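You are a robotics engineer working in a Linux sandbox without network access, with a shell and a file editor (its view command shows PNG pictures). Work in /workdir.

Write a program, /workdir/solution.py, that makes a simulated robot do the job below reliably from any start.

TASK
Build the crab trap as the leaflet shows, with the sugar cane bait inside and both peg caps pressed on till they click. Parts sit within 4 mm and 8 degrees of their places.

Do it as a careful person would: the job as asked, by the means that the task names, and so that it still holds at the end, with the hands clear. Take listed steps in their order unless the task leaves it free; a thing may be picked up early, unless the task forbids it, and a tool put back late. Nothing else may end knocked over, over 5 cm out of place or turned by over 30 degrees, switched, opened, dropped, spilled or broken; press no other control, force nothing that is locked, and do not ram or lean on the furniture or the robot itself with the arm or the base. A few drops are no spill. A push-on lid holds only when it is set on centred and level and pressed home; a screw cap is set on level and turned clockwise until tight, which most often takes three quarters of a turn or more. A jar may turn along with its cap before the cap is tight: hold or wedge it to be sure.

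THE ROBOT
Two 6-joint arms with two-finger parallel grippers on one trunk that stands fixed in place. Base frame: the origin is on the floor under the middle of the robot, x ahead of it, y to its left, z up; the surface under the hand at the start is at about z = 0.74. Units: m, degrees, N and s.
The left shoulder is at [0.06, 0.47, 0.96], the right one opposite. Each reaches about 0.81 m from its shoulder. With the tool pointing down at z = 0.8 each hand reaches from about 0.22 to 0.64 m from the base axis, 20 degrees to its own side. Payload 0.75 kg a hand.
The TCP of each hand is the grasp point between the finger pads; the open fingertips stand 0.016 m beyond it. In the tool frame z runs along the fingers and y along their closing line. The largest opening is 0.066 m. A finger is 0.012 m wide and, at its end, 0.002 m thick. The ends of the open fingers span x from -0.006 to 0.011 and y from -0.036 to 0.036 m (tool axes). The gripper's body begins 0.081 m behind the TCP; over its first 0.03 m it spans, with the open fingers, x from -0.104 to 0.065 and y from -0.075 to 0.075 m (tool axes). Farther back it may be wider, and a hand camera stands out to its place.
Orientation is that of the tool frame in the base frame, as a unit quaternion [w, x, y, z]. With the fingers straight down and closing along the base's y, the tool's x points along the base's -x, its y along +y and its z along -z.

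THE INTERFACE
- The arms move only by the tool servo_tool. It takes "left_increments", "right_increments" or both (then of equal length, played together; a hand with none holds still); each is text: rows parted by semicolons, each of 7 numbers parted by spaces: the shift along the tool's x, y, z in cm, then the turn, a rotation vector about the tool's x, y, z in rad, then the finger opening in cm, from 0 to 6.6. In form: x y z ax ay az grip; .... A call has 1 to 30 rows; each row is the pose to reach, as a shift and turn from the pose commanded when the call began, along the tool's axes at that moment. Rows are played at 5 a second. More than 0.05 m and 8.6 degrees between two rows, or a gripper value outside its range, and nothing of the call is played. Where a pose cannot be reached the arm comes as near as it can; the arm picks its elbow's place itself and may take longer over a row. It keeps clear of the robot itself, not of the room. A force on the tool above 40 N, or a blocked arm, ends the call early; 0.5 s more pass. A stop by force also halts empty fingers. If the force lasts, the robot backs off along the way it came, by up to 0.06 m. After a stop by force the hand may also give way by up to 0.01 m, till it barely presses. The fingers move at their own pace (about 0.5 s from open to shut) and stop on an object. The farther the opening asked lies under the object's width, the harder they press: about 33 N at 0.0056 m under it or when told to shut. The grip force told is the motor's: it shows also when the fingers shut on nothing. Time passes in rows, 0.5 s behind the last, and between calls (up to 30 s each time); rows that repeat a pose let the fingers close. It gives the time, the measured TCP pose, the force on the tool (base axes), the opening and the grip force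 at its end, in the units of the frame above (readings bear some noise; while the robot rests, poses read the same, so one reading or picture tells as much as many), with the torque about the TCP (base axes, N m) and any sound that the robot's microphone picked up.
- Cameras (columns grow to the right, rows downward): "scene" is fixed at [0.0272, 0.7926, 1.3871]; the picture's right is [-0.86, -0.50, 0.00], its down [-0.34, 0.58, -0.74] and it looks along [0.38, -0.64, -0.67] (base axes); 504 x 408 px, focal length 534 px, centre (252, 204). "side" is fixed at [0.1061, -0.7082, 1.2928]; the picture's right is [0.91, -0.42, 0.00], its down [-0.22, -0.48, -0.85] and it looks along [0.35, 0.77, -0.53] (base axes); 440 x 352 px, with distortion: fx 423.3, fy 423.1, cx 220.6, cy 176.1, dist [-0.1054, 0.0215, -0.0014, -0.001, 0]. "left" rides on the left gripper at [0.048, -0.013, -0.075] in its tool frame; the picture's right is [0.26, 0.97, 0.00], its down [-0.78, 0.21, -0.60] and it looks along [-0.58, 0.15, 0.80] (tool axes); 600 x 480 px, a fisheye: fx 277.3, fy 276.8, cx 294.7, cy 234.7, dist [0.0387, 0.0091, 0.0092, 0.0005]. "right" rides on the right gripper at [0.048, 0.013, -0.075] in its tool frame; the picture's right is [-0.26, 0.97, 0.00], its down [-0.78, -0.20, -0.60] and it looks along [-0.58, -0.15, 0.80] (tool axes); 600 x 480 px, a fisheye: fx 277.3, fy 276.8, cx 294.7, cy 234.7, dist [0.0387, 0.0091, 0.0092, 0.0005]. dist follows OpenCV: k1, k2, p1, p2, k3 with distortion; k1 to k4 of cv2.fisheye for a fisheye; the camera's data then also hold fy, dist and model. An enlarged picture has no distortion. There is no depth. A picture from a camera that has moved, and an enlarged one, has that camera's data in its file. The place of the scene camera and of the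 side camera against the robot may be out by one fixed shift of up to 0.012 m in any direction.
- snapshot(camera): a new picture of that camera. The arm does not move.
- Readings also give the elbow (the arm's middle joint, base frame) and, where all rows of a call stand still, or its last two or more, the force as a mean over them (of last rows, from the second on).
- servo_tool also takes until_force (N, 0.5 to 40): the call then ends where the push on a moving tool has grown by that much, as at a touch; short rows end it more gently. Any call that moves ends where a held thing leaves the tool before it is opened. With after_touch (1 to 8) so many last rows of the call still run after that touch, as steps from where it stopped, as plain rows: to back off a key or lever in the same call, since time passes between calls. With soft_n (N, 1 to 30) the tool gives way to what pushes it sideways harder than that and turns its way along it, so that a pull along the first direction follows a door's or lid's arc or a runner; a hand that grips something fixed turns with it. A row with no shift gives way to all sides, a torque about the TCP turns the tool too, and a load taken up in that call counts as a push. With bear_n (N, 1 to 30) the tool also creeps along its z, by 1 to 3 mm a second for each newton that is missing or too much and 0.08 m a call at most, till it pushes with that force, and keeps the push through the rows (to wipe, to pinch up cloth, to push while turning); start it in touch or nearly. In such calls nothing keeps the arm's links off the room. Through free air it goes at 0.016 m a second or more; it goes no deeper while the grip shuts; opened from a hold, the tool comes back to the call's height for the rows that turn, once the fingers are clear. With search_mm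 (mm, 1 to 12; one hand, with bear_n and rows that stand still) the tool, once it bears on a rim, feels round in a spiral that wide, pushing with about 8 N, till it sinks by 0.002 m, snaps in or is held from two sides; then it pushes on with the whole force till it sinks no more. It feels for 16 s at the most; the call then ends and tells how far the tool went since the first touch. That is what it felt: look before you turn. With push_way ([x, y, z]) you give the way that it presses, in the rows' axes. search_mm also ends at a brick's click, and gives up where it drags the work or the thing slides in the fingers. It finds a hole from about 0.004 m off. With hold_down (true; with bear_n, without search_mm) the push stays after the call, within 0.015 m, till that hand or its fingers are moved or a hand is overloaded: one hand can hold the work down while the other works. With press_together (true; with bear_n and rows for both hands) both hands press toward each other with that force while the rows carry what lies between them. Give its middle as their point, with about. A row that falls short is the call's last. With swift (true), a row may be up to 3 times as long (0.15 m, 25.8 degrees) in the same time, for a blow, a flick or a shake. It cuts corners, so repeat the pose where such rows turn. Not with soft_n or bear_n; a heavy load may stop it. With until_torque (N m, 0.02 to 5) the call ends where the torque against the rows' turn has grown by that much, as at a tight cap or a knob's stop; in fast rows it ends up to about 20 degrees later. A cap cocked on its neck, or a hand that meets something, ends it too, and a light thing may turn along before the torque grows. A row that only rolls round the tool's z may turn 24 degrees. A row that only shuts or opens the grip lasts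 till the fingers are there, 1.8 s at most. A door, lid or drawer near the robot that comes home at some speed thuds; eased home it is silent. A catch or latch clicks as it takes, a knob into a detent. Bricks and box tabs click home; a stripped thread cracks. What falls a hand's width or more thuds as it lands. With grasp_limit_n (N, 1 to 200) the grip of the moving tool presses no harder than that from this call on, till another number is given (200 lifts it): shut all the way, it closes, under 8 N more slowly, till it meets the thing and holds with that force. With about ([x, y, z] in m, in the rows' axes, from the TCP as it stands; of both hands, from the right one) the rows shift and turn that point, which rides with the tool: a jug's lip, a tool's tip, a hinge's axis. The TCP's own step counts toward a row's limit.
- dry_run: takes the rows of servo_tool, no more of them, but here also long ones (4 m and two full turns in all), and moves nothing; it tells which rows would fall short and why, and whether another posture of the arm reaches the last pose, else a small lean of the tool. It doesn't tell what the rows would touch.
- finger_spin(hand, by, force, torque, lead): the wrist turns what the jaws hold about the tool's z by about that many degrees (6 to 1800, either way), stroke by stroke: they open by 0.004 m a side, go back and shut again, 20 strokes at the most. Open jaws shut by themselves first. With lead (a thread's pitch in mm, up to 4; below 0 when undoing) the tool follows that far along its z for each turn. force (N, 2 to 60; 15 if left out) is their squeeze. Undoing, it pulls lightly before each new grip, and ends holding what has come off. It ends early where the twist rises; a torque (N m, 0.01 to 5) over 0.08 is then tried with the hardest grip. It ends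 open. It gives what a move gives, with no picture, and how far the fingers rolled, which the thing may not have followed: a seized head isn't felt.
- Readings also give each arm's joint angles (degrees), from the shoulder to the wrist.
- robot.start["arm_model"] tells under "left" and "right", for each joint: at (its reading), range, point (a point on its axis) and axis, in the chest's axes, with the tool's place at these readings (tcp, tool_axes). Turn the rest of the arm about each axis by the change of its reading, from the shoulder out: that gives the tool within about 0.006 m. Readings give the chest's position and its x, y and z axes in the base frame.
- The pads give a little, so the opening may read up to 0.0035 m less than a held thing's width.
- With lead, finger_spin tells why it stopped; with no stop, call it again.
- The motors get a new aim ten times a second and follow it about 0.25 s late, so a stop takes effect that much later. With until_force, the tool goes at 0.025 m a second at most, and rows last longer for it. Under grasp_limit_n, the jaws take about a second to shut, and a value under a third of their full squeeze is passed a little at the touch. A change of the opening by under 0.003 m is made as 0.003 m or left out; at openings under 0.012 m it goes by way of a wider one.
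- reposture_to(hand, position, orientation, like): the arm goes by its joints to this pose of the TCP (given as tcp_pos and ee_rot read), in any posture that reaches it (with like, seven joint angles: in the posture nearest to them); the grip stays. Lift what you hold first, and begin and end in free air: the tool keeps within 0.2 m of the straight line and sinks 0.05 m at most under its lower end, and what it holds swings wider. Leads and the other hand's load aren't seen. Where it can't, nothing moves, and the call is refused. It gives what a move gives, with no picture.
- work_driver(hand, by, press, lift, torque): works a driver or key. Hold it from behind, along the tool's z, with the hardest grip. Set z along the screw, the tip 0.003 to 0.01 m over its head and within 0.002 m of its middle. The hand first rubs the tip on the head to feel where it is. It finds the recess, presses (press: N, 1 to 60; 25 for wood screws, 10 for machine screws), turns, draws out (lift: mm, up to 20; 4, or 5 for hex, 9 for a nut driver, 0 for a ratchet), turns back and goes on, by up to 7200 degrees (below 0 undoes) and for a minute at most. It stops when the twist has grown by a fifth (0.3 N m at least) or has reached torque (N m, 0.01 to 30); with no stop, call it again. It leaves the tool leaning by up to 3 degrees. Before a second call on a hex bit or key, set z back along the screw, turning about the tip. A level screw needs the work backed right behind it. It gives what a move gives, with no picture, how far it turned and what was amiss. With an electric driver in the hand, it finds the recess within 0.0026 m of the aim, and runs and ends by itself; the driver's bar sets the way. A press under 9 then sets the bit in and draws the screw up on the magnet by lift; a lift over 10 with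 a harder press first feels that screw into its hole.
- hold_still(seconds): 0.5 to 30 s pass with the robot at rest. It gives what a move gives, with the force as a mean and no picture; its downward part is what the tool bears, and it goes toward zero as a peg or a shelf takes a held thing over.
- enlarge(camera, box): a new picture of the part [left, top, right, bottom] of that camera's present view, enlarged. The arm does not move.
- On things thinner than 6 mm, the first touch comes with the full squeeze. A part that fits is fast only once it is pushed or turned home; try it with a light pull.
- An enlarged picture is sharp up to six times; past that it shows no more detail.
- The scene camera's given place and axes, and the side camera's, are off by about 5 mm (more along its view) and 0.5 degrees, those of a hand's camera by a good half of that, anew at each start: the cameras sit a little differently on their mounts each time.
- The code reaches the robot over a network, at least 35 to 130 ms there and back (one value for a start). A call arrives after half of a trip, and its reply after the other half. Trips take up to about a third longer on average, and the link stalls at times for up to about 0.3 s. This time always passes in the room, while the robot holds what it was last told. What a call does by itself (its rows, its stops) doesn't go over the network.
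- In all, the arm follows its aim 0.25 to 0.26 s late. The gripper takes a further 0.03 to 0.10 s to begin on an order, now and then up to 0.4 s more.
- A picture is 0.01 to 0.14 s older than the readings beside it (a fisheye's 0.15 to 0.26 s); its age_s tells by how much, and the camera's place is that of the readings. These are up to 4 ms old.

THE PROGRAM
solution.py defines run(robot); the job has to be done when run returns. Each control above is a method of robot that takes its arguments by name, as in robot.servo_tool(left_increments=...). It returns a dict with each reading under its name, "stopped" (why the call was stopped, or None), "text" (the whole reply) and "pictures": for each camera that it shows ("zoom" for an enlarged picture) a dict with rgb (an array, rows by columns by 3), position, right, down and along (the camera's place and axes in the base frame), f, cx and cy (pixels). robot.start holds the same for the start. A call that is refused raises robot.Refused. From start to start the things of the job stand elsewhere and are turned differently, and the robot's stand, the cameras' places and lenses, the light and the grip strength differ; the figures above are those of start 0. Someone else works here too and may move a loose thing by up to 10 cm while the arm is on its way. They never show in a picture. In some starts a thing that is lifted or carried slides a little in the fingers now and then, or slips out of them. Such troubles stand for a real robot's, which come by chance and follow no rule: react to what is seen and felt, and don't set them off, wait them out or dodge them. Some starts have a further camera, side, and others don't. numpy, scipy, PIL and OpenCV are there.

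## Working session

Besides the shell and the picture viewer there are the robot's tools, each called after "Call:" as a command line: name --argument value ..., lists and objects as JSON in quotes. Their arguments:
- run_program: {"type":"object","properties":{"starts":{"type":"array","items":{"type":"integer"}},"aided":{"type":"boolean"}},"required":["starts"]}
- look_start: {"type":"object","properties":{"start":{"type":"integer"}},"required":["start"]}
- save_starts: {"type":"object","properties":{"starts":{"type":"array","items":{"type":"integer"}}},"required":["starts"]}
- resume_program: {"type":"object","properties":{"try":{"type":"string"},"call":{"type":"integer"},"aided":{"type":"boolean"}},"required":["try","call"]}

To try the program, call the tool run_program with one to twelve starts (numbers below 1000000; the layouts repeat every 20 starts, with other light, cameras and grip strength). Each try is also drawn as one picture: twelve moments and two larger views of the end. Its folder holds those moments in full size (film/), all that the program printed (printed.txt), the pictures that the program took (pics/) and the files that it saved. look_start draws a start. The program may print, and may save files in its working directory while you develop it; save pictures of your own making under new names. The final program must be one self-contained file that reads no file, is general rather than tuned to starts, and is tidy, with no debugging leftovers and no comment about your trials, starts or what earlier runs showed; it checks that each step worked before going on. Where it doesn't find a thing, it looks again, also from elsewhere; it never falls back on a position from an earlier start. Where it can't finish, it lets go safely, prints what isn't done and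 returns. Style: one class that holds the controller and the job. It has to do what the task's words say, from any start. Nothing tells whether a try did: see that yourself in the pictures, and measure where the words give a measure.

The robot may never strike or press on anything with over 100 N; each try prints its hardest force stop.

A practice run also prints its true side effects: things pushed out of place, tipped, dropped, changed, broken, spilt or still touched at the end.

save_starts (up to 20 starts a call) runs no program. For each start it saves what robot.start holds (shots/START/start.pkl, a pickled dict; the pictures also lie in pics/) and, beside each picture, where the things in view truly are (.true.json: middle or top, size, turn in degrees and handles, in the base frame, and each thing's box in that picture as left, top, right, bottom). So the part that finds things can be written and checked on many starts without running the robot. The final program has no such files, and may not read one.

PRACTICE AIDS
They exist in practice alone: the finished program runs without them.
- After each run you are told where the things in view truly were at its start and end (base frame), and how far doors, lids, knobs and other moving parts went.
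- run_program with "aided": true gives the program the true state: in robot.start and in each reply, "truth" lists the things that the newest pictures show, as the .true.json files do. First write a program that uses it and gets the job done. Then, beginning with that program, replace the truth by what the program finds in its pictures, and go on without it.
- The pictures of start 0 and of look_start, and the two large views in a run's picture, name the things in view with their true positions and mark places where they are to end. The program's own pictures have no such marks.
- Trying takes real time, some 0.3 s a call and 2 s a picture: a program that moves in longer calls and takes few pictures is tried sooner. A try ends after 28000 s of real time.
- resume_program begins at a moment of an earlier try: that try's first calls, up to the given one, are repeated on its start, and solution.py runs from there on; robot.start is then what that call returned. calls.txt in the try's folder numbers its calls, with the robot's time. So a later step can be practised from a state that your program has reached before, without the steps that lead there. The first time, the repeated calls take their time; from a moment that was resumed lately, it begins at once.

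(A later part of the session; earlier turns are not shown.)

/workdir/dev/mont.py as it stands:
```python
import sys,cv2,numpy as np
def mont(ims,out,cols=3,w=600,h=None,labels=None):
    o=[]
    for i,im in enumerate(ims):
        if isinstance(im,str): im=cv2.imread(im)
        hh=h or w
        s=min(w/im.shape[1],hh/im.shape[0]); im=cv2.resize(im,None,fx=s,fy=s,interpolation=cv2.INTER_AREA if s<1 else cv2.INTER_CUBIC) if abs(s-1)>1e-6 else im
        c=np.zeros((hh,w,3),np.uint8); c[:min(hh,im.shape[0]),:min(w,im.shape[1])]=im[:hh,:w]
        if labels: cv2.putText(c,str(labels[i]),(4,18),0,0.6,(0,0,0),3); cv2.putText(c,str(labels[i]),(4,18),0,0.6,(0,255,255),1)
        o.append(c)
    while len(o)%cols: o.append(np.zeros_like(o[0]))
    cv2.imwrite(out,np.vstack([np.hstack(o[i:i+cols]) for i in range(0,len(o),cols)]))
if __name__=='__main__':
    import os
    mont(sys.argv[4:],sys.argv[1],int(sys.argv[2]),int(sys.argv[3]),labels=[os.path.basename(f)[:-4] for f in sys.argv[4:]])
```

```bash
cd /workdir; tail -30 runs/034_start141/printed.txt; cat dev/m11.py; echo ----; cat dev/m7.py; cat dev/mk.sh
```

```text
def main(b):
    hole=b.shows_hole
    b.shows_hole=lambda view,thing: abs(thing.pose[2,2])>.5 and hole(view,thing)
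    b.build()
----
def main(b):
    b.build()
#!/bin/bash
# mk.sh main.py : solution.py = core + harness + main
cd /workdir; cat src/[a-x]_*.py dev/harness.py "$@" > solution.py; python3 -m py_compile solution.py && wc -l solution.py
```

```bash
cd /workdir; grep -v '^\s*$' runs/034_start141/printed.txt | cut -c1-220 | tail -30; ls runs/034_start141; cat dev/harness.py
```

```text
[7] LOOK l frame 431 0.67/0.8/4 (w 458 0.67/2) <frame 0.85/463 0.84/463> <roof 0.90/168 0.89/167> <lever 0.92/76 0.80/71> <stick 1.02/37 1.02/37> <rest 0.97/33 0.96/33> <bait 0.97/25L 0.95/23L> 
[7] LOOK l <rack 0.90/278 0.90/277> <board 0.93/55 0.93/55> <board 0.91/56 0.91/56> <door 0.95/56 0.95/56> <grille 0.89/60 0.88/61> <cap 1.05/17 1.04/17> 
[7] SURVEY missing []
[7] FOUND frame [-7 -7 0] -1 tilt 0/0 | roof [-3 -9 0] -1 tilt 0/0 | board [-13 -6 -1] -1 tilt 0/0 | board [-13 -7 -1] -1 tilt 0/0 | door [-14 -8 0] -1 tilt 0/0 | grille [-12 -8 -1] -1 tilt 0/0
[10] LOOK r frame 198 0.72/0.7/9 rack 437 0.67/1.0/3 (w 438 0.68/1) <frame 0.82/198 0.82/198> <board 1.00/80 1.00/80> <board 0.97/81 0.97/81> <door 0.99/75 0.99/75> <grille 0.95/75 0.95/75> 
[10] LOOK r  
[10] SURVEY missing []
[10] FOUND all near truth
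[13] LOOK l frame 544 0.69/0.9/1 <frame 0.85/544 0.71/549> 
Traceback (most recent call last):
  File "solution.py", line 2452, in run
    try: main(b)
         ~~~~^^^
  File "solution.py", line 2460, in main
    b.build()
    ~~~~~~~^^
  File "solution.py", line 2336, in build
    self.do_step()
    ~~~~~~~~~~~~^^
  File "solution.py", line 2310, in do_step
    self.fit_part(self.prepare(steps))
                  ~~~~~~~~~~~~^^^^^^^
  File "solution.py", line 2425, in prepare
    s.freeze('step',steps=list(steps)); return super().prepare(steps)
    ~~~~~~~~^^^^^^^^^^^^^^^^^^^^^^^^^^
  File "solution.py", line 2423, in freeze
    pickle.dump(({k:v for k,v in vars(s).items() if k not in('robot','reply')},kw),open('%s_%04d.pkl'%(tag,s.robot.n),'wb'))
    ~~~~~~~~~~~^^^^^^^^^^^^^^^^^^^^^^^^^^^^^^^^^^^^^^^^^^^^^^^^^^^^^^^^^^^^^^^^^^^^^^^^^^^^^^^^^^^^^^^^^^^^^^^^^^^^^^^^^^^^^
AttributeError: Can't get local object 'main.<locals>.<lambda>'
CPU 13
calls.pkl
calls.txt
film
film.png
fits.pkl
look_0005.jpg
look_0007.jpg
look_0010.jpg
look_0013.jpg
looks.pkl
pics
printed.txt
solution.py
start.pkl
step_0013.pkl


# ======== development harness ========
import pickle, time, traceback
np.set_printoptions(suppress=True, linewidth=200, precision=2)
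KIND={'trap frame':'frame','trap roof':'roof','lever rest':'rest','trap lever':'lever','trigger stick':'stick','drop door':'door','wire grille':'grille','side board':'board','peg cap':'cap','sugar cane bait':'bait'}
DEG=np.array([1,1,1,57.3,57.3,57.3])
def tpose(t):
    k=KIND[t['name']]; return shift(t['centre'][0]*1000,t['centre'][1]*1000,t['foot_top_z'][0]*1000)@turn('z',t['yaw']+(90 if k in('door','grille') else 0))
def V(a,n=1): return '['+' '.join('%g'%(round(float(x),n)+0.) for x in np.ravel(a))+']'
class Spy:
    def __init__(s,r): s.r=r; s.start=r.start; s.n=0; s.Refused=r.Refused; s.log=[]; s.truth=r.start.get('truth'); s.seen={}; s.keep()
    def keep(s):
        for u in s.truth or []: s.seen[u['name'],tuple(np.round(u['centre'],2))]=u
    def __getattr__(s,name):
        def call(**kw):
            s.n+=1; out=getattr(s.r,name)(**kw)
            s.log.append((name,kw,{k:({c:{a:b for a,b in p.items() if a!='rgb'} for c,p in v.items()} if k=='pictures' else v) for k,v in out.items()}))
            if 'truth' in out and name=='snapshot': s.truth=out['truth']; s.keep()
            if out.get('heard') or out.get('stopped'): print('[%d] !'%s.n,name,out.get('heard') or '',out.get('stopped') or '',flush=True)
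            return out
        return call
class Dev(CrabTrapBuilder):
    out=[]; verbose=False; dumps=[]
    def say(s,*a): print('[%d]'%s.robot.n,*a,flush=True)
    def true_of(s,t):
        c=apply(s.where(t),t.shape.middle); L=[u for u in s.robot.truth or [] if KIND.get(u['name'])==t.kind]
        if L: u=min(L,key=lambda u:length(np.array(u['centre'])*1000-c)); return np.array(u['centre'])*1000-c,u
    def note(s,tag,*a):
        if tag in('fit','wider'):
            v,g,f=a; t=g[0]; name=('trap' if len(g)>1 else t.kind)
            if f and tag=='wider': s.out.append('(w %d %.2f/%.0f)'%(f.count,f.edges,f.surprise))
            elif f and (t.kind in('frame','fingers') or t in (v.arm.held,s.other(v.arm).held) or not s.convincing(f) or f.edges<.68 and t in s.sought): s.out.append('%s %d %.2f/%.1f/%.0f%s'%(name,f.count,f.edges,f.colour,f.surprise,'' if s.convincing(f) else '!!'))
            if f: s.fits.append((s.robot.n,tag,name,t is v.arm.held,f.count,f.edges,f.colour,f.surprise))
        elif tag=='look':
            v=a[0]; extra=''
            if v.arm.held or s.other(v.arm).held:
                t=v.arm.held or s.other(v.arm).held; extra='| slid '+V(difference(shift(*-PAD)@t.pose@inverse(s.hold0)@shift(*PAD),shift())[[0,2,4]]*(1,1,57.3))
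                e=s.true_of(t); fe=s.true_of(s.all('frame')[0])
                if e and fe: extra+=' err '+V(s.all('frame')[0].pose[:3,:3].T@(e[0]-fe[0]))
            s.say('LOOK',v.arm.hand[0],' '.join(s.out),extra); s.out.clear()
            im=cv2.resize(np.clip(v.image*1.2,0,255).astype(np.uint8)[:450,:,::-1],None,fx=1.5,fy=1.5,interpolation=cv2.INTER_CUBIC)
            for t in s.things:
                for u in project(v,apply(inverse(s.where(v.arm.camera)),s.outline(v,[t],s.where(t))[0])): cv2.circle(im,tuple((((u+.5)*1.5-.5)*16).astype(int)),10,(0,255,0) if t is v.arm.held else (255,255,0),-1,cv2.LINE_AA,4)
            cv2.imwrite('look_%04d.jpg'%s.robot.n,im)
            s.dumps.append(dict(n=s.robot.n,hand=v.arm.hand,cam=s.where(v.arm.camera),tool=s.where(v.arm.tool),width=v.arm.width,things=[(t.kind,s.where(t),t is v.arm.held) for t in s.things],truth=s.robot.truth))
        elif tag=='travel':
            if a[2]>10: s.freeze('travel',goal=s.lastgoal,hand=a[0].hand)
            if a[2]>4: s.say('  travel',a[0].hand,'try',a[1],'lack %.1f'%a[2],V(a[3]))
        elif tag=='spot':
            v,t,fits=a; s.out.append('<%s %s>'%(t.kind,' '.join('%.2f/%d%s'%(f.merit,f.count,'L'*int(f.pose[2,2]<.5)) for f in fits[:2]))) if fits else None
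        elif tag=='survey':
            s.note('look',a[0]); s.say('SURVEY missing',s.missing())
            if not s.missing(): s.report()
        elif tag=='dragged':
            arm,goal,hold,first=a; fr=s.all('frame')[0]; e=s.true_of(fr)
            s.say('  dragged',V(fr.pose[:2,3],0),'%.0f'%heading(fr.pose),'astray %.0f'%s.astray(fr.pose,goal),'twist %.1f'%heading(hold@inverse(first)),V(hold[:2,3]-first[:2,3]),'F',V(s.reply[arm.hand+'_force'],0))
        elif tag=='way':
            w=a[0]; s.say('WAY',w.thing.kind,w.arm.hand,'%.0f'%w.cost,'grip',V(w.grip[:3,3],0),V(w.grip[:3,2],2))
        elif tag=='trouble': s.say('TROUBLE',a[0]); s.freeze('trouble')
        elif tag=='rub':
            w,g,h,sw=a; s.say('  rub %.1f'%h,V(sw),'at',V(s.offset(w,g)-(0,0,g.rim)),'F',V(s.reply[w.arm.hand+'_force'],0))
        elif tag=='off':
            w=a[0]; s.say('  off',V(difference(inverse(s.where(w.base))@s.where(w.thing),w.seat)*DEG))
        elif tag=='placed':
            w=a[0]; e=s.true_of(w.thing); fe=s.true_of(s.all('frame')[0])
            s.say('PLACED',w.thing.kind,a[1],V(difference(w.thing.pose,w.seat)*DEG),'err '+V(e[0]-fe[0]) if e and fe else '','%.0fs'%s.reply['time'])
        elif tag=='press':
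            w,f,b,dq=a; s.say('  press',f,'bend',V(b),'moved',V(dq),'F',V(s.reply[w.arm.hand+'_force'],0),V(s.offset(w,GATES['cap'][0])))
        elif tag=='final':
            s.say('FINAL',*['%s%s'%(p.kind,V(difference(p.pose,p.seat)*DEG)) for p in a[0] if abs(difference(p.pose,p.seat)*DEG).max()>2])
        elif tag=='took': s.say('took',V(a[0]*DEG))
        else: s.say(tag.upper(),*[V(x) if isinstance(x,np.ndarray) else '%.2f'%x if isinstance(x,float) else x for x in a])
    def free_way(s,arm,goal,balls):
        s.lastgoal=goal; return super().free_way(arm,goal,balls)
    def freeze(s,tag,**kw):
        import sys,types
        m=sys.modules.setdefault('core',types.ModuleType('core')); m.Node=Node; Node.__module__='core'
        pickle.dump(({k:v for k,v in vars(s).items() if k not in('robot','reply')},kw),open('%s_%04d.pkl'%(tag,s.robot.n),'wb'))
    def prepare(s,steps):
        s.freeze('step',steps=list(steps)); return super().prepare(steps)
    fits=[]; sought=()
    def study(s,v,sought=(),afresh=()):
        s.sought=sought; return super().study(v,sought,afresh)
    def report(s):
        out=[]
        for t in s.things:
            c=apply(s.where(t),t.shape.middle); L=[u for u in s.robot.seen.values() if KIND.get(u['name'])==t.kind]
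            if L:
                u=min(L,key=lambda u:length(np.array(u['centre'])*1000-c)); e=np.array(u['centre'])*1000-c
                dy=0 if t.kind in ROUND else (heading(tpose(u))-heading(t.pose)+180)%360-180
                if t.kind in PLATES+('rest',): dy=(dy+90)%180-90
                if length(e)>9 or abs(dy)>6 or (u['tilt']>45)!=(t.pose[2,2]<.5): out.append('%s %s %.0f tilt %d/%.0f'%(t.kind,V(e,0),dy,u['tilt'],np.degrees(np.arccos(t.pose[2,2]))))
        s.say('FOUND',' | '.join(out) or 'all near truth')
    def attach(s,t,parent,pose,*a):
        if parent is not None and any(parent is m.tool for m in s.arms): s.hold0=pose.copy()
        super().attach(t,parent,pose,*a)
    def from_truth(s):
        st=s.robot.start
        for t in st['truth']:
            if t['name'] in KIND: s.doubt(s.new_thing(KIND[t['name']],tpose(t)),(3,3,.05,.02,.02,2))
        p=s.all('stick')[0].pose[:2,3]
        for k,d in(('tray',(0,0)),('rack',(120,-512))): s.doubt(s.new_thing(k,shift(*(p+d),740)@turn('z',-90)),(3,3,.05,.02,.02,1))
        for a in s.arms:
            v=s.view(a,st['pictures'][a.hand]); s.calibrate_mount(v); s.study(v)
def run(robot):
    pickle.dump({k:v for k,v in robot.start.items() if k!='pictures'},open('start.pkl','wb')); b=Dev(Spy(robot)); t0=time.process_time()
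    try: main(b)
    except Exception: traceback.print_exc(file=__import__('sys').stdout)
    print('CPU %.0f'%(time.process_time()-t0))
    pickle.dump(b.robot.log,open('calls.pkl','wb')); pickle.dump(b.dumps,open('looks.pkl','wb')); pickle.dump(b.fits,open('fits.pkl','wb')); print('\n'*2500)
```

```bash
cd /workdir; grep -v '^\s*$' runs/034_start175/printed.txt | cut -c1-220 | tail -50; ls runs/034_start175
```

```text
[23] LOOK l  
[23] SURVEY missing ['rack', 'board', 'board', 'door', 'grille']
[25] LOOK l frame 294 0.71/0.7/1 roof 41 0.57/0.2/0 (w 62 0.69/6) <lever 1.07/134 1.07/135> <stick 0.89/52 0.89/52> <bait 1.01/26 1.01/26> <cap 1.06/17 1.05/17> 
[25] LOOK l  
[25] SURVEY missing ['rack', 'board', 'board', 'door', 'grille']
[27] LOOK l frame 328 0.74/0.7/5 roof 272 0.58/0.8/8 (w 272 0.60/0) <frame 0.69/328 0.66/339> <roof 0.80/273 0.80/272> <bait 1.03/30 1.03/30> 
[27] LOOK l <rack 0.69/209 0.68/206> 
[27] SURVEY missing ['rack', 'board', 'board', 'door', 'grille']
[30] LOOK r frame 231 0.43/0.7/4!! (w 233 0.72/5) tray 49 0.68/0.9/1 (w 54 0.50/9) roof 220 0.25/0.7/1!! (w 211 0.55/12) bait 18 0.52/0.9/0 (w 18 0.79/1) <roof 0.74/210 0.72/229> 
[30] LOOK r <rack 0.62/277 0.61/278> 
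[30] SURVEY missing ['rack', 'board', 'board', 'door', 'grille']
[32] LOOK r frame 192 0.45/0.6/1!! (w 187 0.68/5) roof 214 0.43/0.9/16!! (w 209 0.47/5) <roof 0.67/257 0.65/228> 
[32] LOOK r <roof 0.67/258 0.65/228> 
[32] SURVEY missing ['roof', 'rack', 'board', 'board', 'door', 'grille']
[34] LOOK r frame 244 0.69/0.9/10 <frame 0.87/251 0.74/231> 
[34] LOOK r <roof 0.74/290 0.73/290> <rack 0.81/408 0.81/408> <board 0.93/78 0.93/78> <board 0.90/70 0.90/70> <door 0.99/71 0.99/71> <grille 0.84/78 0.83/78> 
[34] SURVEY missing ['roof']
[36] LOOK r frame 285 0.75/0.9/10 <frame 0.91/284 0.76/261> <board 0.98/85 0.97/86> <board 0.96/81 0.96/81> <door 0.99/64 0.99/64> <grille 0.90/83 0.90/83> 
[36] LOOK r  
[36] SURVEY missing ['roof']
[38] LOOK r frame 85 0.77/1.0/4 (w 374 0.72/7) <board 0.97/90 0.97/90> <door 1.02/90 1.02/90> 
[38] LOOK r  
[38] SURVEY missing ['roof']
[41] REVIEW rest [1 1.9 0 0 0 -0.5] 0.90
[41] LOOK l frame 474 0.75/0.8/8 grille 41 0.58/0.6/0 (w 41 0.66/2) <frame 0.92/480 0.81/485> <board 0.80/71 0.80/71> <board 0.83/63 0.83/63> <lever 0.99/72 0.99/72> <stick 0.99/51 0.99/51> <rest 0.90/22 0.88/19> <bait 0
[41] LOOK l <roof 0.91/186 0.91/182> 
[41] SURVEY missing []
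[41] FOUND rest [-4 -6 0] 26 tilt 0/0 | board [-10 -1 0] -1 tilt 0/0 | board [-10 -1 0] -1 tilt 0/0 | door [-11 -2 0] -1 tilt 0/0 | grille [-10 -2 0] -1 tilt 0/0
[43] LOOK l frame 431 0.74/0.8/3 <frame 0.86/418 0.86/418> 
Traceback (most recent call last):
  File "solution.py", line 2452, in run
    try: main(b)
         ~~~~^^^
  File "solution.py", line 2460, in main
    b.build()
    ~~~~~~~^^
  File "solution.py", line 2336, in build
    self.do_step()
    ~~~~~~~~~~~~^^
  File "solution.py", line 2310, in do_step
    self.fit_part(self.prepare(steps))
                  ~~~~~~~~~~~~^^^^^^^
  File "solution.py", line 2425, in prepare
    s.freeze('step',steps=list(steps)); return super().prepare(steps)
    ~~~~~~~~^^^^^^^^^^^^^^^^^^^^^^^^^^
  File "solution.py", line 2423, in freeze
    pickle.dump(({k:v for k,v in vars(s).items() if k not in('robot','reply')},kw),open('%s_%04d.pkl'%(tag,s.robot.n),'wb'))
    ~~~~~~~~~~~^^^^^^^^^^^^^^^^^^^^^^^^^^^^^^^^^^^^^^^^^^^^^^^^^^^^^^^^^^^^^^^^^^^^^^^^^^^^^^^^^^^^^^^^^^^^^^^^^^^^^^^^^^^^^
AttributeError: Can't get local object 'main.<locals>.<lambda>'
CPU 42
calls.pkl
calls.txt
film
film.png
fits.pkl
look_0005.jpg
look_0007.jpg
look_0010.jpg
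look_0012.jpg
look_0014.jpg
look_0017.jpg
look_0019.jpg
look_0021.jpg
look_0023.jpg
look_0025.jpg
look_0027.jpg
look_0030.jpg
look_0032.jpg
look_0034.jpg
look_0036.jpg
look_0038.jpg
look_0041.jpg
look_0043.jpg
looks.pkl
pics
printed.txt
solution.py
start.pkl
step_0043.pkl
```

```bash
cd /workdir; grep -v '^\s*$' runs/034_start175/printed.txt | cut -c1-260 | head -22; python3 dev/mont.py /tmp/m.jpg 3 600 runs/034_start175/look_00{05,07,10,12,27,30}.jpg
```

```text
[5] LOOK l fingers 224 0.79/1.0/4 fingers 224 0.79/1.0/2 
[5] LOOK l  
[5] SURVEY missing ['tray', 'frame', 'roof', 'rack', 'board', 'board', 'door', 'grille', 'lever', 'stick', 'rest', 'bait', 'cap', 'cap']
[7] LOOK l  
[7] LOOK l <tray 0.83/160 0.83/160> <frame 0.88/361 0.82/372> <lever 0.91/65 0.70/68> <stick 1.01/29 1.01/29> <bait 0.62/19L 0.59/22L> <cap 0.73/15> <cap 0.73/14> 
[7] SURVEY missing ['roof', 'rack', 'board', 'board', 'door', 'grille', 'rest', 'bait', 'cap', 'cap']
[10] LOOK r frame 201 0.73/0.8/2 
[10] LOOK r <roof 0.83/297 0.83/297> <bait 0.64/29L 0.62/29L> <cap 0.84/17 0.83/17> <cap 0.83/17 0.83/17> 
[10] SURVEY missing ['rack', 'board', 'board', 'door', 'grille', 'rest', 'bait', 'cap', 'cap']
[12] LOOK r frame 18 0.26/1.0/1!! (w 34 0.48/12) roof 117 0.54/0.3/33 (w 142 0.62/15) 
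[12] LOOK r <cap 0.67/26L 0.67/27L> <cap 0.68/27L 0.67/26L> 
[12] SURVEY missing ['rack', 'board', 'board', 'door', 'grille', 'rest', 'bait', 'cap', 'cap']
[14] LOOK r frame 50 0.53/0.9/3 (w 73 0.56/6) roof 190 0.44/0.6/17!! (w 192 0.40/5) 
[14] LOOK r <cap 0.71/28L 0.71/31L> <cap 0.71/28L 0.71/32L> 
[14] SURVEY missing ['rack', 'board', 'board', 'door', 'grille', 'rest', 'bait', 'cap', 'cap']
[17] LOOK l frame 57 0.48/0.7/3!! (w 56 0.74/13) <lever 1.02/106 1.02/105> <stick 0.92/40 0.92/40> 
[17] LOOK l <rest 1.08/35 1.08/35> <bait 1.01/18 1.01/18> <cap 1.07/17 1.07/17> <cap 0.98/18 0.98/18> 
[17] SURVEY missing ['rack', 'board', 'board', 'door', 'grille']
[19] LOOK l frame 235 0.69/0.9/2 roof 117 0.59/0.8/0 (w 112 0.51/1) <lever 1.06/117 1.05/117> <stick 1.02/38 1.02/38> <rest 1.04/47 1.04/47> <bait 1.03/26 1.03/26> <cap 1.05/18 1.05/18> 
[19] LOOK l  
[19] SURVEY missing ['rack', 'board', 'board', 'door', 'grille']
[21] LOOK l frame 437 0.72/0.8/8 roof 165 0.54/0.3/3 (w 135 0.50/10) rest 38 0.67/1.0/0 (w 38 0.67/0) <frame 0.89/437 0.89/437> <lever 0.98/62 0.98/62> <stick 0.98/41 0.98/41> <bait 1.01/17 1.01/17> 
```

```bash
cd /workdir; wc -l src/*; cat src/d_find.py
```

```text
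   345 src/a_head.py
   252 src/b_geom.py
   393 src/c_vision.py
   309 src/d_find.py
   209 src/e_motion.py
   205 src/f_plan.py
   196 src/g_frame.py
   435 src/h_hand.py
     3 src/y_run.py
  2347 total

    # ---- Finding ----

    def heights(self, things):
        """A map of the bench in the tray's axes: how high a part would stand at each place.

        Where there is no standing, off the bench or on another part, it is very high.
        """
        tray, corner = self.all("tray")[0].pose, BENCH[::2]
        heights = np.zeros((np.diff(BENCH)[::-2] / MAP_CELL).astype(int), np.float32)
        blocks = [(tray, box, 999) for box in NEIGHBOURS] + [(shift(), PLATFORM.boxes[0], 999)]
        blocks += [(self.where(thing), box, box[5] if thing.kind in STANDS else 999)
                   for thing in things for box in thing.shape.bounds]
        for pose, box, height in sorted(blocks, key=lambda block: block[2]):
            cells = (apply(inverse(tray) @ pose, corners(box))[:, :2] - corner) / MAP_CELL
            cv2.fillConvexPoly(heights, cv2.convexHull(np.round(cells).astype(np.int32)), height)
        heights[[0, -1]] = heights[:, [0, -1]] = 999
        return heights

    def on_map(self, values, points):
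        """A map's values under these points."""
        local = apply(inverse(self.all("tray")[0].pose), points)
        return pixel_values(values, (local[..., :2] - BENCH[::2]) / MAP_CELL)

    @staticmethod
    def stances(thing):
        """The ways that a thing can stand or lie on a spot."""
        spins = range(0, 360, 5)
        if thing.kind in STANDS:
            spins = range(-120, -59, 5)
        elif thing.kind in SMALL:
            spins = (0,) if thing.kind in ROUND else range(0, 180, 15)
        found = list(turn("z", spins))
        if thing.kind in SMALL:
            found += list(turn("z", range(0, 360, 15)) @ thing.shape.lying)
        return np.array(found)

    def places(self, view, thing):
        """Poses in which a thing could be, where the picture shows its colour."""
        kind, shape = thing.kind, thing.shape
        if kind in PLATES or kind == "stick":
            slots = itertools.product(range(-80, 81, 4), RACK_SLOTS) if kind in PLATES else [(0, 0)]
            poses = level(self.stand(thing).pose, TABLE) @ [shift(*slot) for slot in slots]
        else:
            step = 4.0 if min(shape.size[:2]) < 30 else 8.0
            spots = np.mgrid[180:700:step, -600:700:step, TABLE:TABLE + 1].reshape(3, -1).T
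            pixels = self.pixels(view, spots + (0, 0, 45 if kind == "rack" else 12))
            colours = pixel_values(view.paints, pixels)[:, np.unique(shape.coats)]
            spots, stances = spots[colours.max(1) > 0.5], self.stances(thing)
            poses = np.tile(stances, (len(spots), 1, 1))
            poses[:, :3, 3] += np.repeat(spots, len(stances), axis=0)
        return poses

    def grounded(self, thing, poses):
        """Those poses that are clear of other parts, raised onto the stand under them."""
        if thing.kind == "tray":
            return poses
        reach = np.maximum(thing.shape.size / 2 - 7, 0) * (thing.kind != "stick")
        foot = thing.shape.middle + np.linspace((-1, 0, 0), (1, 0, 0), 25) * reach
        heights = self.heights(other for other in self.things
                               if other is not thing and not other.parent)
        heights[:int(OVERHANG / MAP_CELL) + 3] = 999
        under = self.on_map(heights, apply(poses, foot)).max(1)
        poses[:, 2, 3] += under
        return poses[under < {"lever": 19, "frame": 1, "roof": 1}.get(thing.kind, 11)]

    def colouring(self, view, shape, poses, count):
        """How well a shape's colours show inside it, and not round it, at each pose.

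        Only what stands out from the ground round it counts, as a shade may tint that alike.
        """
        local = (inverse(self.where(view.arm.camera)) @ poses).astype(np.float32)
        inside, outside = (project(view, apply(local, points[:count]))
                           for points in (shape.inner, shape.outer))
        ground = np.median(pixel_values(view.tones, outside), axis=1, keepdims=True)

        def painted(pixels, coats):
            contrast = np.minimum(length(pixel_values(view.tones, pixels) - ground) / 0.3, 1)
            return (pixel_values(view.paints, pixels, coats) * contrast).mean(1)

        return painted(inside, shape.coats[:count]) - 0.5 * painted(outside, shape.paint)

    def likely_places(self, view, thing, within):
        """The few poses whose colours match best, no two of them alike."""
        shape, poses = thing.shape, self.places(view, thing)
        if within:
            away = apply(poses, shape.middle) - apply(self.where(thing), shape.middle)
            poses = poses[length(away[:, :2]) < within]
        distance = length(poses[:, :3, 3] - self.where(view.arm.camera)[:3, 3])
        poses = self.grounded(thing, poses[distance < 545 + 0.4 * length(shape.size)])
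        for count, keep in ((12, 4000), (70, 600)):
            score = self.colouring(view, shape, poses, count)
            poses = poses[np.argsort(-score)[:min(keep, (score > 0.15).sum())]]
        marks = apply(poses, corners(np.c_[-shape.size, shape.size] / 2) + shape.middle)
        left, found = np.ones(len(poses), bool), []
        while left.any() and len(found) < 8:
            found.append(left.argmax())
            left &= length(marks - marks[found[-1]]).max(1) > 10 + 0.06 * length(shape.size)
        return [*poses[found], *poses[~lies(poses)][:2]]

    def whole(self, thing, fit):
        """Whether enough of a thing is in sight to tell how it stands."""
        return fit.shown > (0.55 if len(self.group(thing)) < 3 else 0.25) * len(thing.shape.inner)

    def merit(self, view, thing, fit):
        return fit.edges + 0.3 * self.colouring(view, thing.shape, fit.pose[None], 70)[0]

    def other_stances(self, view, thing, place):
        """Poses that could be mistaken for this one."""
        middle = apply(place, thing.shape.middle)
        if thing.kind in ("frame", "roof", "lever"):
            return [shift(*middle) @ turn("z", 180) @ shift(*-middle) @ place]
        sight = middle - self.where(view.arm.camera)[:3, 3]
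        if thing.kind not in SMALL or length(sight) > 330:
            return []
        poses = self.stances(thing)[::2]
        rise = TABLE + apply(poses, thing.shape.middle)[:, 2] - middle[2]
        poses[:, :3, 3] += (middle + np.outer(rise, sight / sight[2])) * (1, 1, 0) + (0, 0, TABLE)
        return self.grounded(thing, poses)

    def spot(self, view, thing, within=None):
        """The best fit of a thing in the picture, anywhere or near its last place, or None.

        From afar a small part is rather taken to stand than to lie. A fit that is not quite
        good enough is a hint where to look more closely, and counts for more when seen again.
        """
        fits, scope = [], 16 if thing.kind == "tray" else 3

        def weigh(poses, spin_doubt):
            for pose in poses:
                link = self.sensitivity(view.arm.camera, pose[:3, 3])
                prior = link @ self.covariance @ link.T
                prior += self.spread((scope, scope, 0, 0, 0, spin_doubt))
                fit = self.fit(view, self.group(thing), pose, prior)
                if fit and self.convincing(fit) and self.whole(thing, fit):
                    fit.merit = self.merit(view, thing, fit) - lies(pose) * 2 / fit.count
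                    spin = turn("z", np.degrees(difference(fit.pose, pose)[5]))
                    fit.place = shift(*fit.pose[:2, 3]) @ spin @ shift(*-pose[:2, 3]) @ pose
                    fits.append(fit)
            fits.sort(key=lambda fit: -fit.merit)

        weigh(self.likely_places(view, thing, within), 4)
        if not fits:
            return None
        weigh(self.other_stances(view, thing, fits[0].place), 8)
        self.note("spot", view, thing, fits)
        middle = apply(fits[0].place, thing.shape.middle)
        again = any(length(middle - point) < 15 for point in self.inspected)
        margin = fits[0].merit + 0.07 * again - 0.7 - 0.85 / np.sqrt(fits[0].count)
        if margin > 0:
            self.hints.pop(thing.kind, None)
            return fits[0]
        if margin > -0.18 and not within:
            self.hints[thing.kind] = middle
        return None

    def adopt(self, view, thing, found):
        """Forgets where a thing was and takes it to be where it was spotted."""
        spins = turn("z", (0,) if lies(found.place) else ALIKE[thing.kind])
        if thing.kind == "bait":
            spins = np.vstack([spins, spins @ thing.shape.reversed])
        spin = spins[((found.place @ spins) * thing.pose)[:, :3, :3].sum((1, 2)).argmax()]
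        self.attach(thing, None, found.place @ spin, (50, 50, 0.05, 0.02, 0.02, 15))
        thing.misses = 0
        if self.racked(thing):
            self.keep_in_slot(thing)
        link = self.link(view, thing)
        prior = link @ self.covariance @ link.T
        fit = self.fit(view, self.group(thing), thing.pose, prior, found.pose @ spin)
        if fit:
            self.learn(link, fit)

    def review(self, view, thing):
        """Spots a loose thing afresh, and tells whether that gave a better pose for it."""
        link = self.link(view, thing)
        kept = self.fit(view, self.group(thing), thing.pose, link @ self.covariance @ link.T)
        if kept is None or not self.whole(thing, kept):
            return False
        sound = self.convincing(kept)
        found = self.spot(view, thing, 35 if sound else 130)
        if not found or sound and found.merit < self.merit(view, thing, kept) + 0.025:
            return False
        self.note("review", thing.kind, difference(found.place, thing.pose), found.merit)
        self.adopt(view, thing, found)
        return True

    def shows_hole(self, view, thing):
        """Whether the picture shows a hole in what is taken to be a round part's top."""
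        pose, top = self.where(thing), thing.shape.size[2]
        sight = unit(self.where(view.arm.camera)[:3, 3] - apply(pose, (0, 0, top)))
        points = np.vstack([circle(0, 0, radius, top, 12)[0] for radius in (1.2, 7.5)])
        pixels = self.pixels(view, apply(pose, points))
        if sight @ pose[:3, 2] < 0.3 or not pixel_values(view.clear, pixels).all():
            return False
        middle, ring = np.median(pixel_values(view.image, pixels).sum(1).reshape(2, -1), axis=1)
        self.note("hole", middle, ring)
        return middle < 0.55 * ring

    def missing(self):
        """The kinds of the things that are yet to be found."""
        return [kind for i, kind in enumerate(KIT) if KIT[:i].count(kind) >= len(self.all(kind))]

    def discover(self, view):
        """Seeks in a picture all that is missing."""
        for kind in self.missing():
            if kind != "tray" and not self.all("rack" if kind in PLATES else "tray"):
                continue
            shape = self.shapes["stocked rack" if kind == "rack" else kind]
            found = self.spot(view, Node(kind=kind, shape=shape))
            if found:
                thing = self.new_thing(kind, found.place)
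                thing.shape = shape
                self.adopt(view, thing, found)
                thing.shape = self.shapes[kind]

    def look(self, arm, *sought):
        """Takes a picture and refines every thing in it; tells of the sought ones what it found."""
        return self.study(self.view(arm), sought)

    def study(self, view, sought=(), afresh=()):
        """Tracks all things, and spots afresh those that are amiss and those asked for."""
        trap, found = self.trap(), {}
        for plate in filter(self.racked, self.things):
            self.keep_in_slot(plate)
        if len(trap) > 1:
            found[trap[0]] = self.track(view, trap, trap[0] in sought)
        for thing in sorted(self.things, key=lambda thing: -length(thing.shape.size)):
            seen = self.track(view, [thing], thing in sought and thing not in found)
            found.setdefault(thing, seen)
        for thing, seen in found.items():
            near = length((self.where(thing) - self.where(view.arm.camera))[:3, 3]) < 400
            amiss = seen is False and (near or thing in sought)
            loose = not thing.parent and thing.kind not in STANDS
            if loose and (amiss or thing in afresh) and self.review(view, thing):
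                found[thing] = True
            thing.misses = 0 if found[thing] else thing.misses + amiss
        self.note("look", view)
        return [found[thing] for thing in sought]

    def vantage(self, arms, point, distance, tilt, spin, limbs=()):
        """The arm and pose to see a point from about this distance and direction, if any."""
        table = np.array(list(itertools.product(
            range(-30, 21, 10), range(-60, 61, 15), (1.2, 1.0, 0.85, 0.7))))
        poses = turn("z", spin + table[:, 1]) @ turn("y", -tilt - table[:, 0]) @ DOWN
        sight = CAMERA + np.outer(distance * table[:, 2], (-0.15, 0, 0.99))
        poses[:, :3, 3] = point - np.einsum("nij,nj->ni", poses[:, :3, :3], sight)
        blind = hidden(PLATFORM, apply(poses, CAMERA), np.array([point[0] - 18, point[1], TABLE]))
        costs = (((table - (0, 0, 1)) / (10, 25, 0.15)) ** 2).sum(1) + 50 * blind + np.array([
            self.strain(arm, poses, 0) + 15 * bool(arm.held) + self.crowding(
                self.room(arm, poses, self.balls(arm), [*self.obstacles(arm.held), *limbs]) - 25)
            for arm in arms])
        which, best = np.unravel_index(costs.argmin(), costs.shape)
        return [(arms[which], poses[best])] if np.isfinite(costs.min()) else []

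    def lookout(self, point, distance, tilt, spin=0):
        """Yields a picture of a point from about this distance and direction, if within reach."""
        for arm, pose in self.vantage(self.arms, point, distance, tilt, spin):
            with contextlib.suppress(Trouble):
                self.make_way(arm)
                self.travel(arm, pose, None if arm.held else 66)
            yield self.view(arm)

    def tour(self, lost=None):
        """Pictures of the bench from one place after another, first of where a thing was."""
        self.hints, self.inspected = {}, []
        if lost:
            point = apply(self.where(lost), lost.shape.middle)
            for distance, tilt in ((330, 8), (400, 25)):
                yield from self.lookout((*point[:2], TABLE), distance, tilt)
        for number, (x, y, distance, tilt) in enumerate(LOOKOUTS):
            while self.hints and (lost or number > 2):
                kind, point = self.hints.popitem()
                if sum(length(point - other) < 30 for other in self.inspected) < 2:
                    self.inspected.append(point)
                    yield from self.lookout(point, 220 + 0.6 * length(self.shapes[kind].size),
                                            *self.random.uniform((0, -40), (20, 40)))
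            tray = self.all("tray")[0].pose if self.all("tray") else FIRST_GLANCE
            yield from self.lookout(apply(tray, (x, y, 0)), distance, tilt)

    def survey(self):
        """Looks along the bench until every part is found, then closely at the frame.

        What later pictures do not bear out is forgotten; after two tours in vain, all is.
        """
        for afresh in (True, False) * 2:
            if afresh:
                self.things, trust = [], {}
            for number, view in enumerate(self.tour()):
                known = list(self.things)
                for thing, seen in zip(known, self.study(view, known, known)):
                    trust[thing] = 1 if seen else trust.get(thing, 0) - (seen is False)
                    if trust[thing] < 0 and thing.kind not in STANDS:
                        self.things.remove(thing)
                self.discover(view)
                self.note("survey", view)
                if number >= 2 and not self.missing():
                    return self.seek(self.all("frame")[0])
        raise Trouble("not found: " + ", ".join(self.missing()))

    def seek(self, thing):
        """Looks for a thing that was not where it was thought to be."""
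        for view in self.tour(thing):
            if self.study(view, [thing], [thing])[0] and thing.kind not in SMALL:
                return
            found = self.spot(view, thing)
            if found:
                return self.adopt(view, thing, found)
        raise Trouble(f"the {thing.kind} is nowhere to be seen", thing)
```

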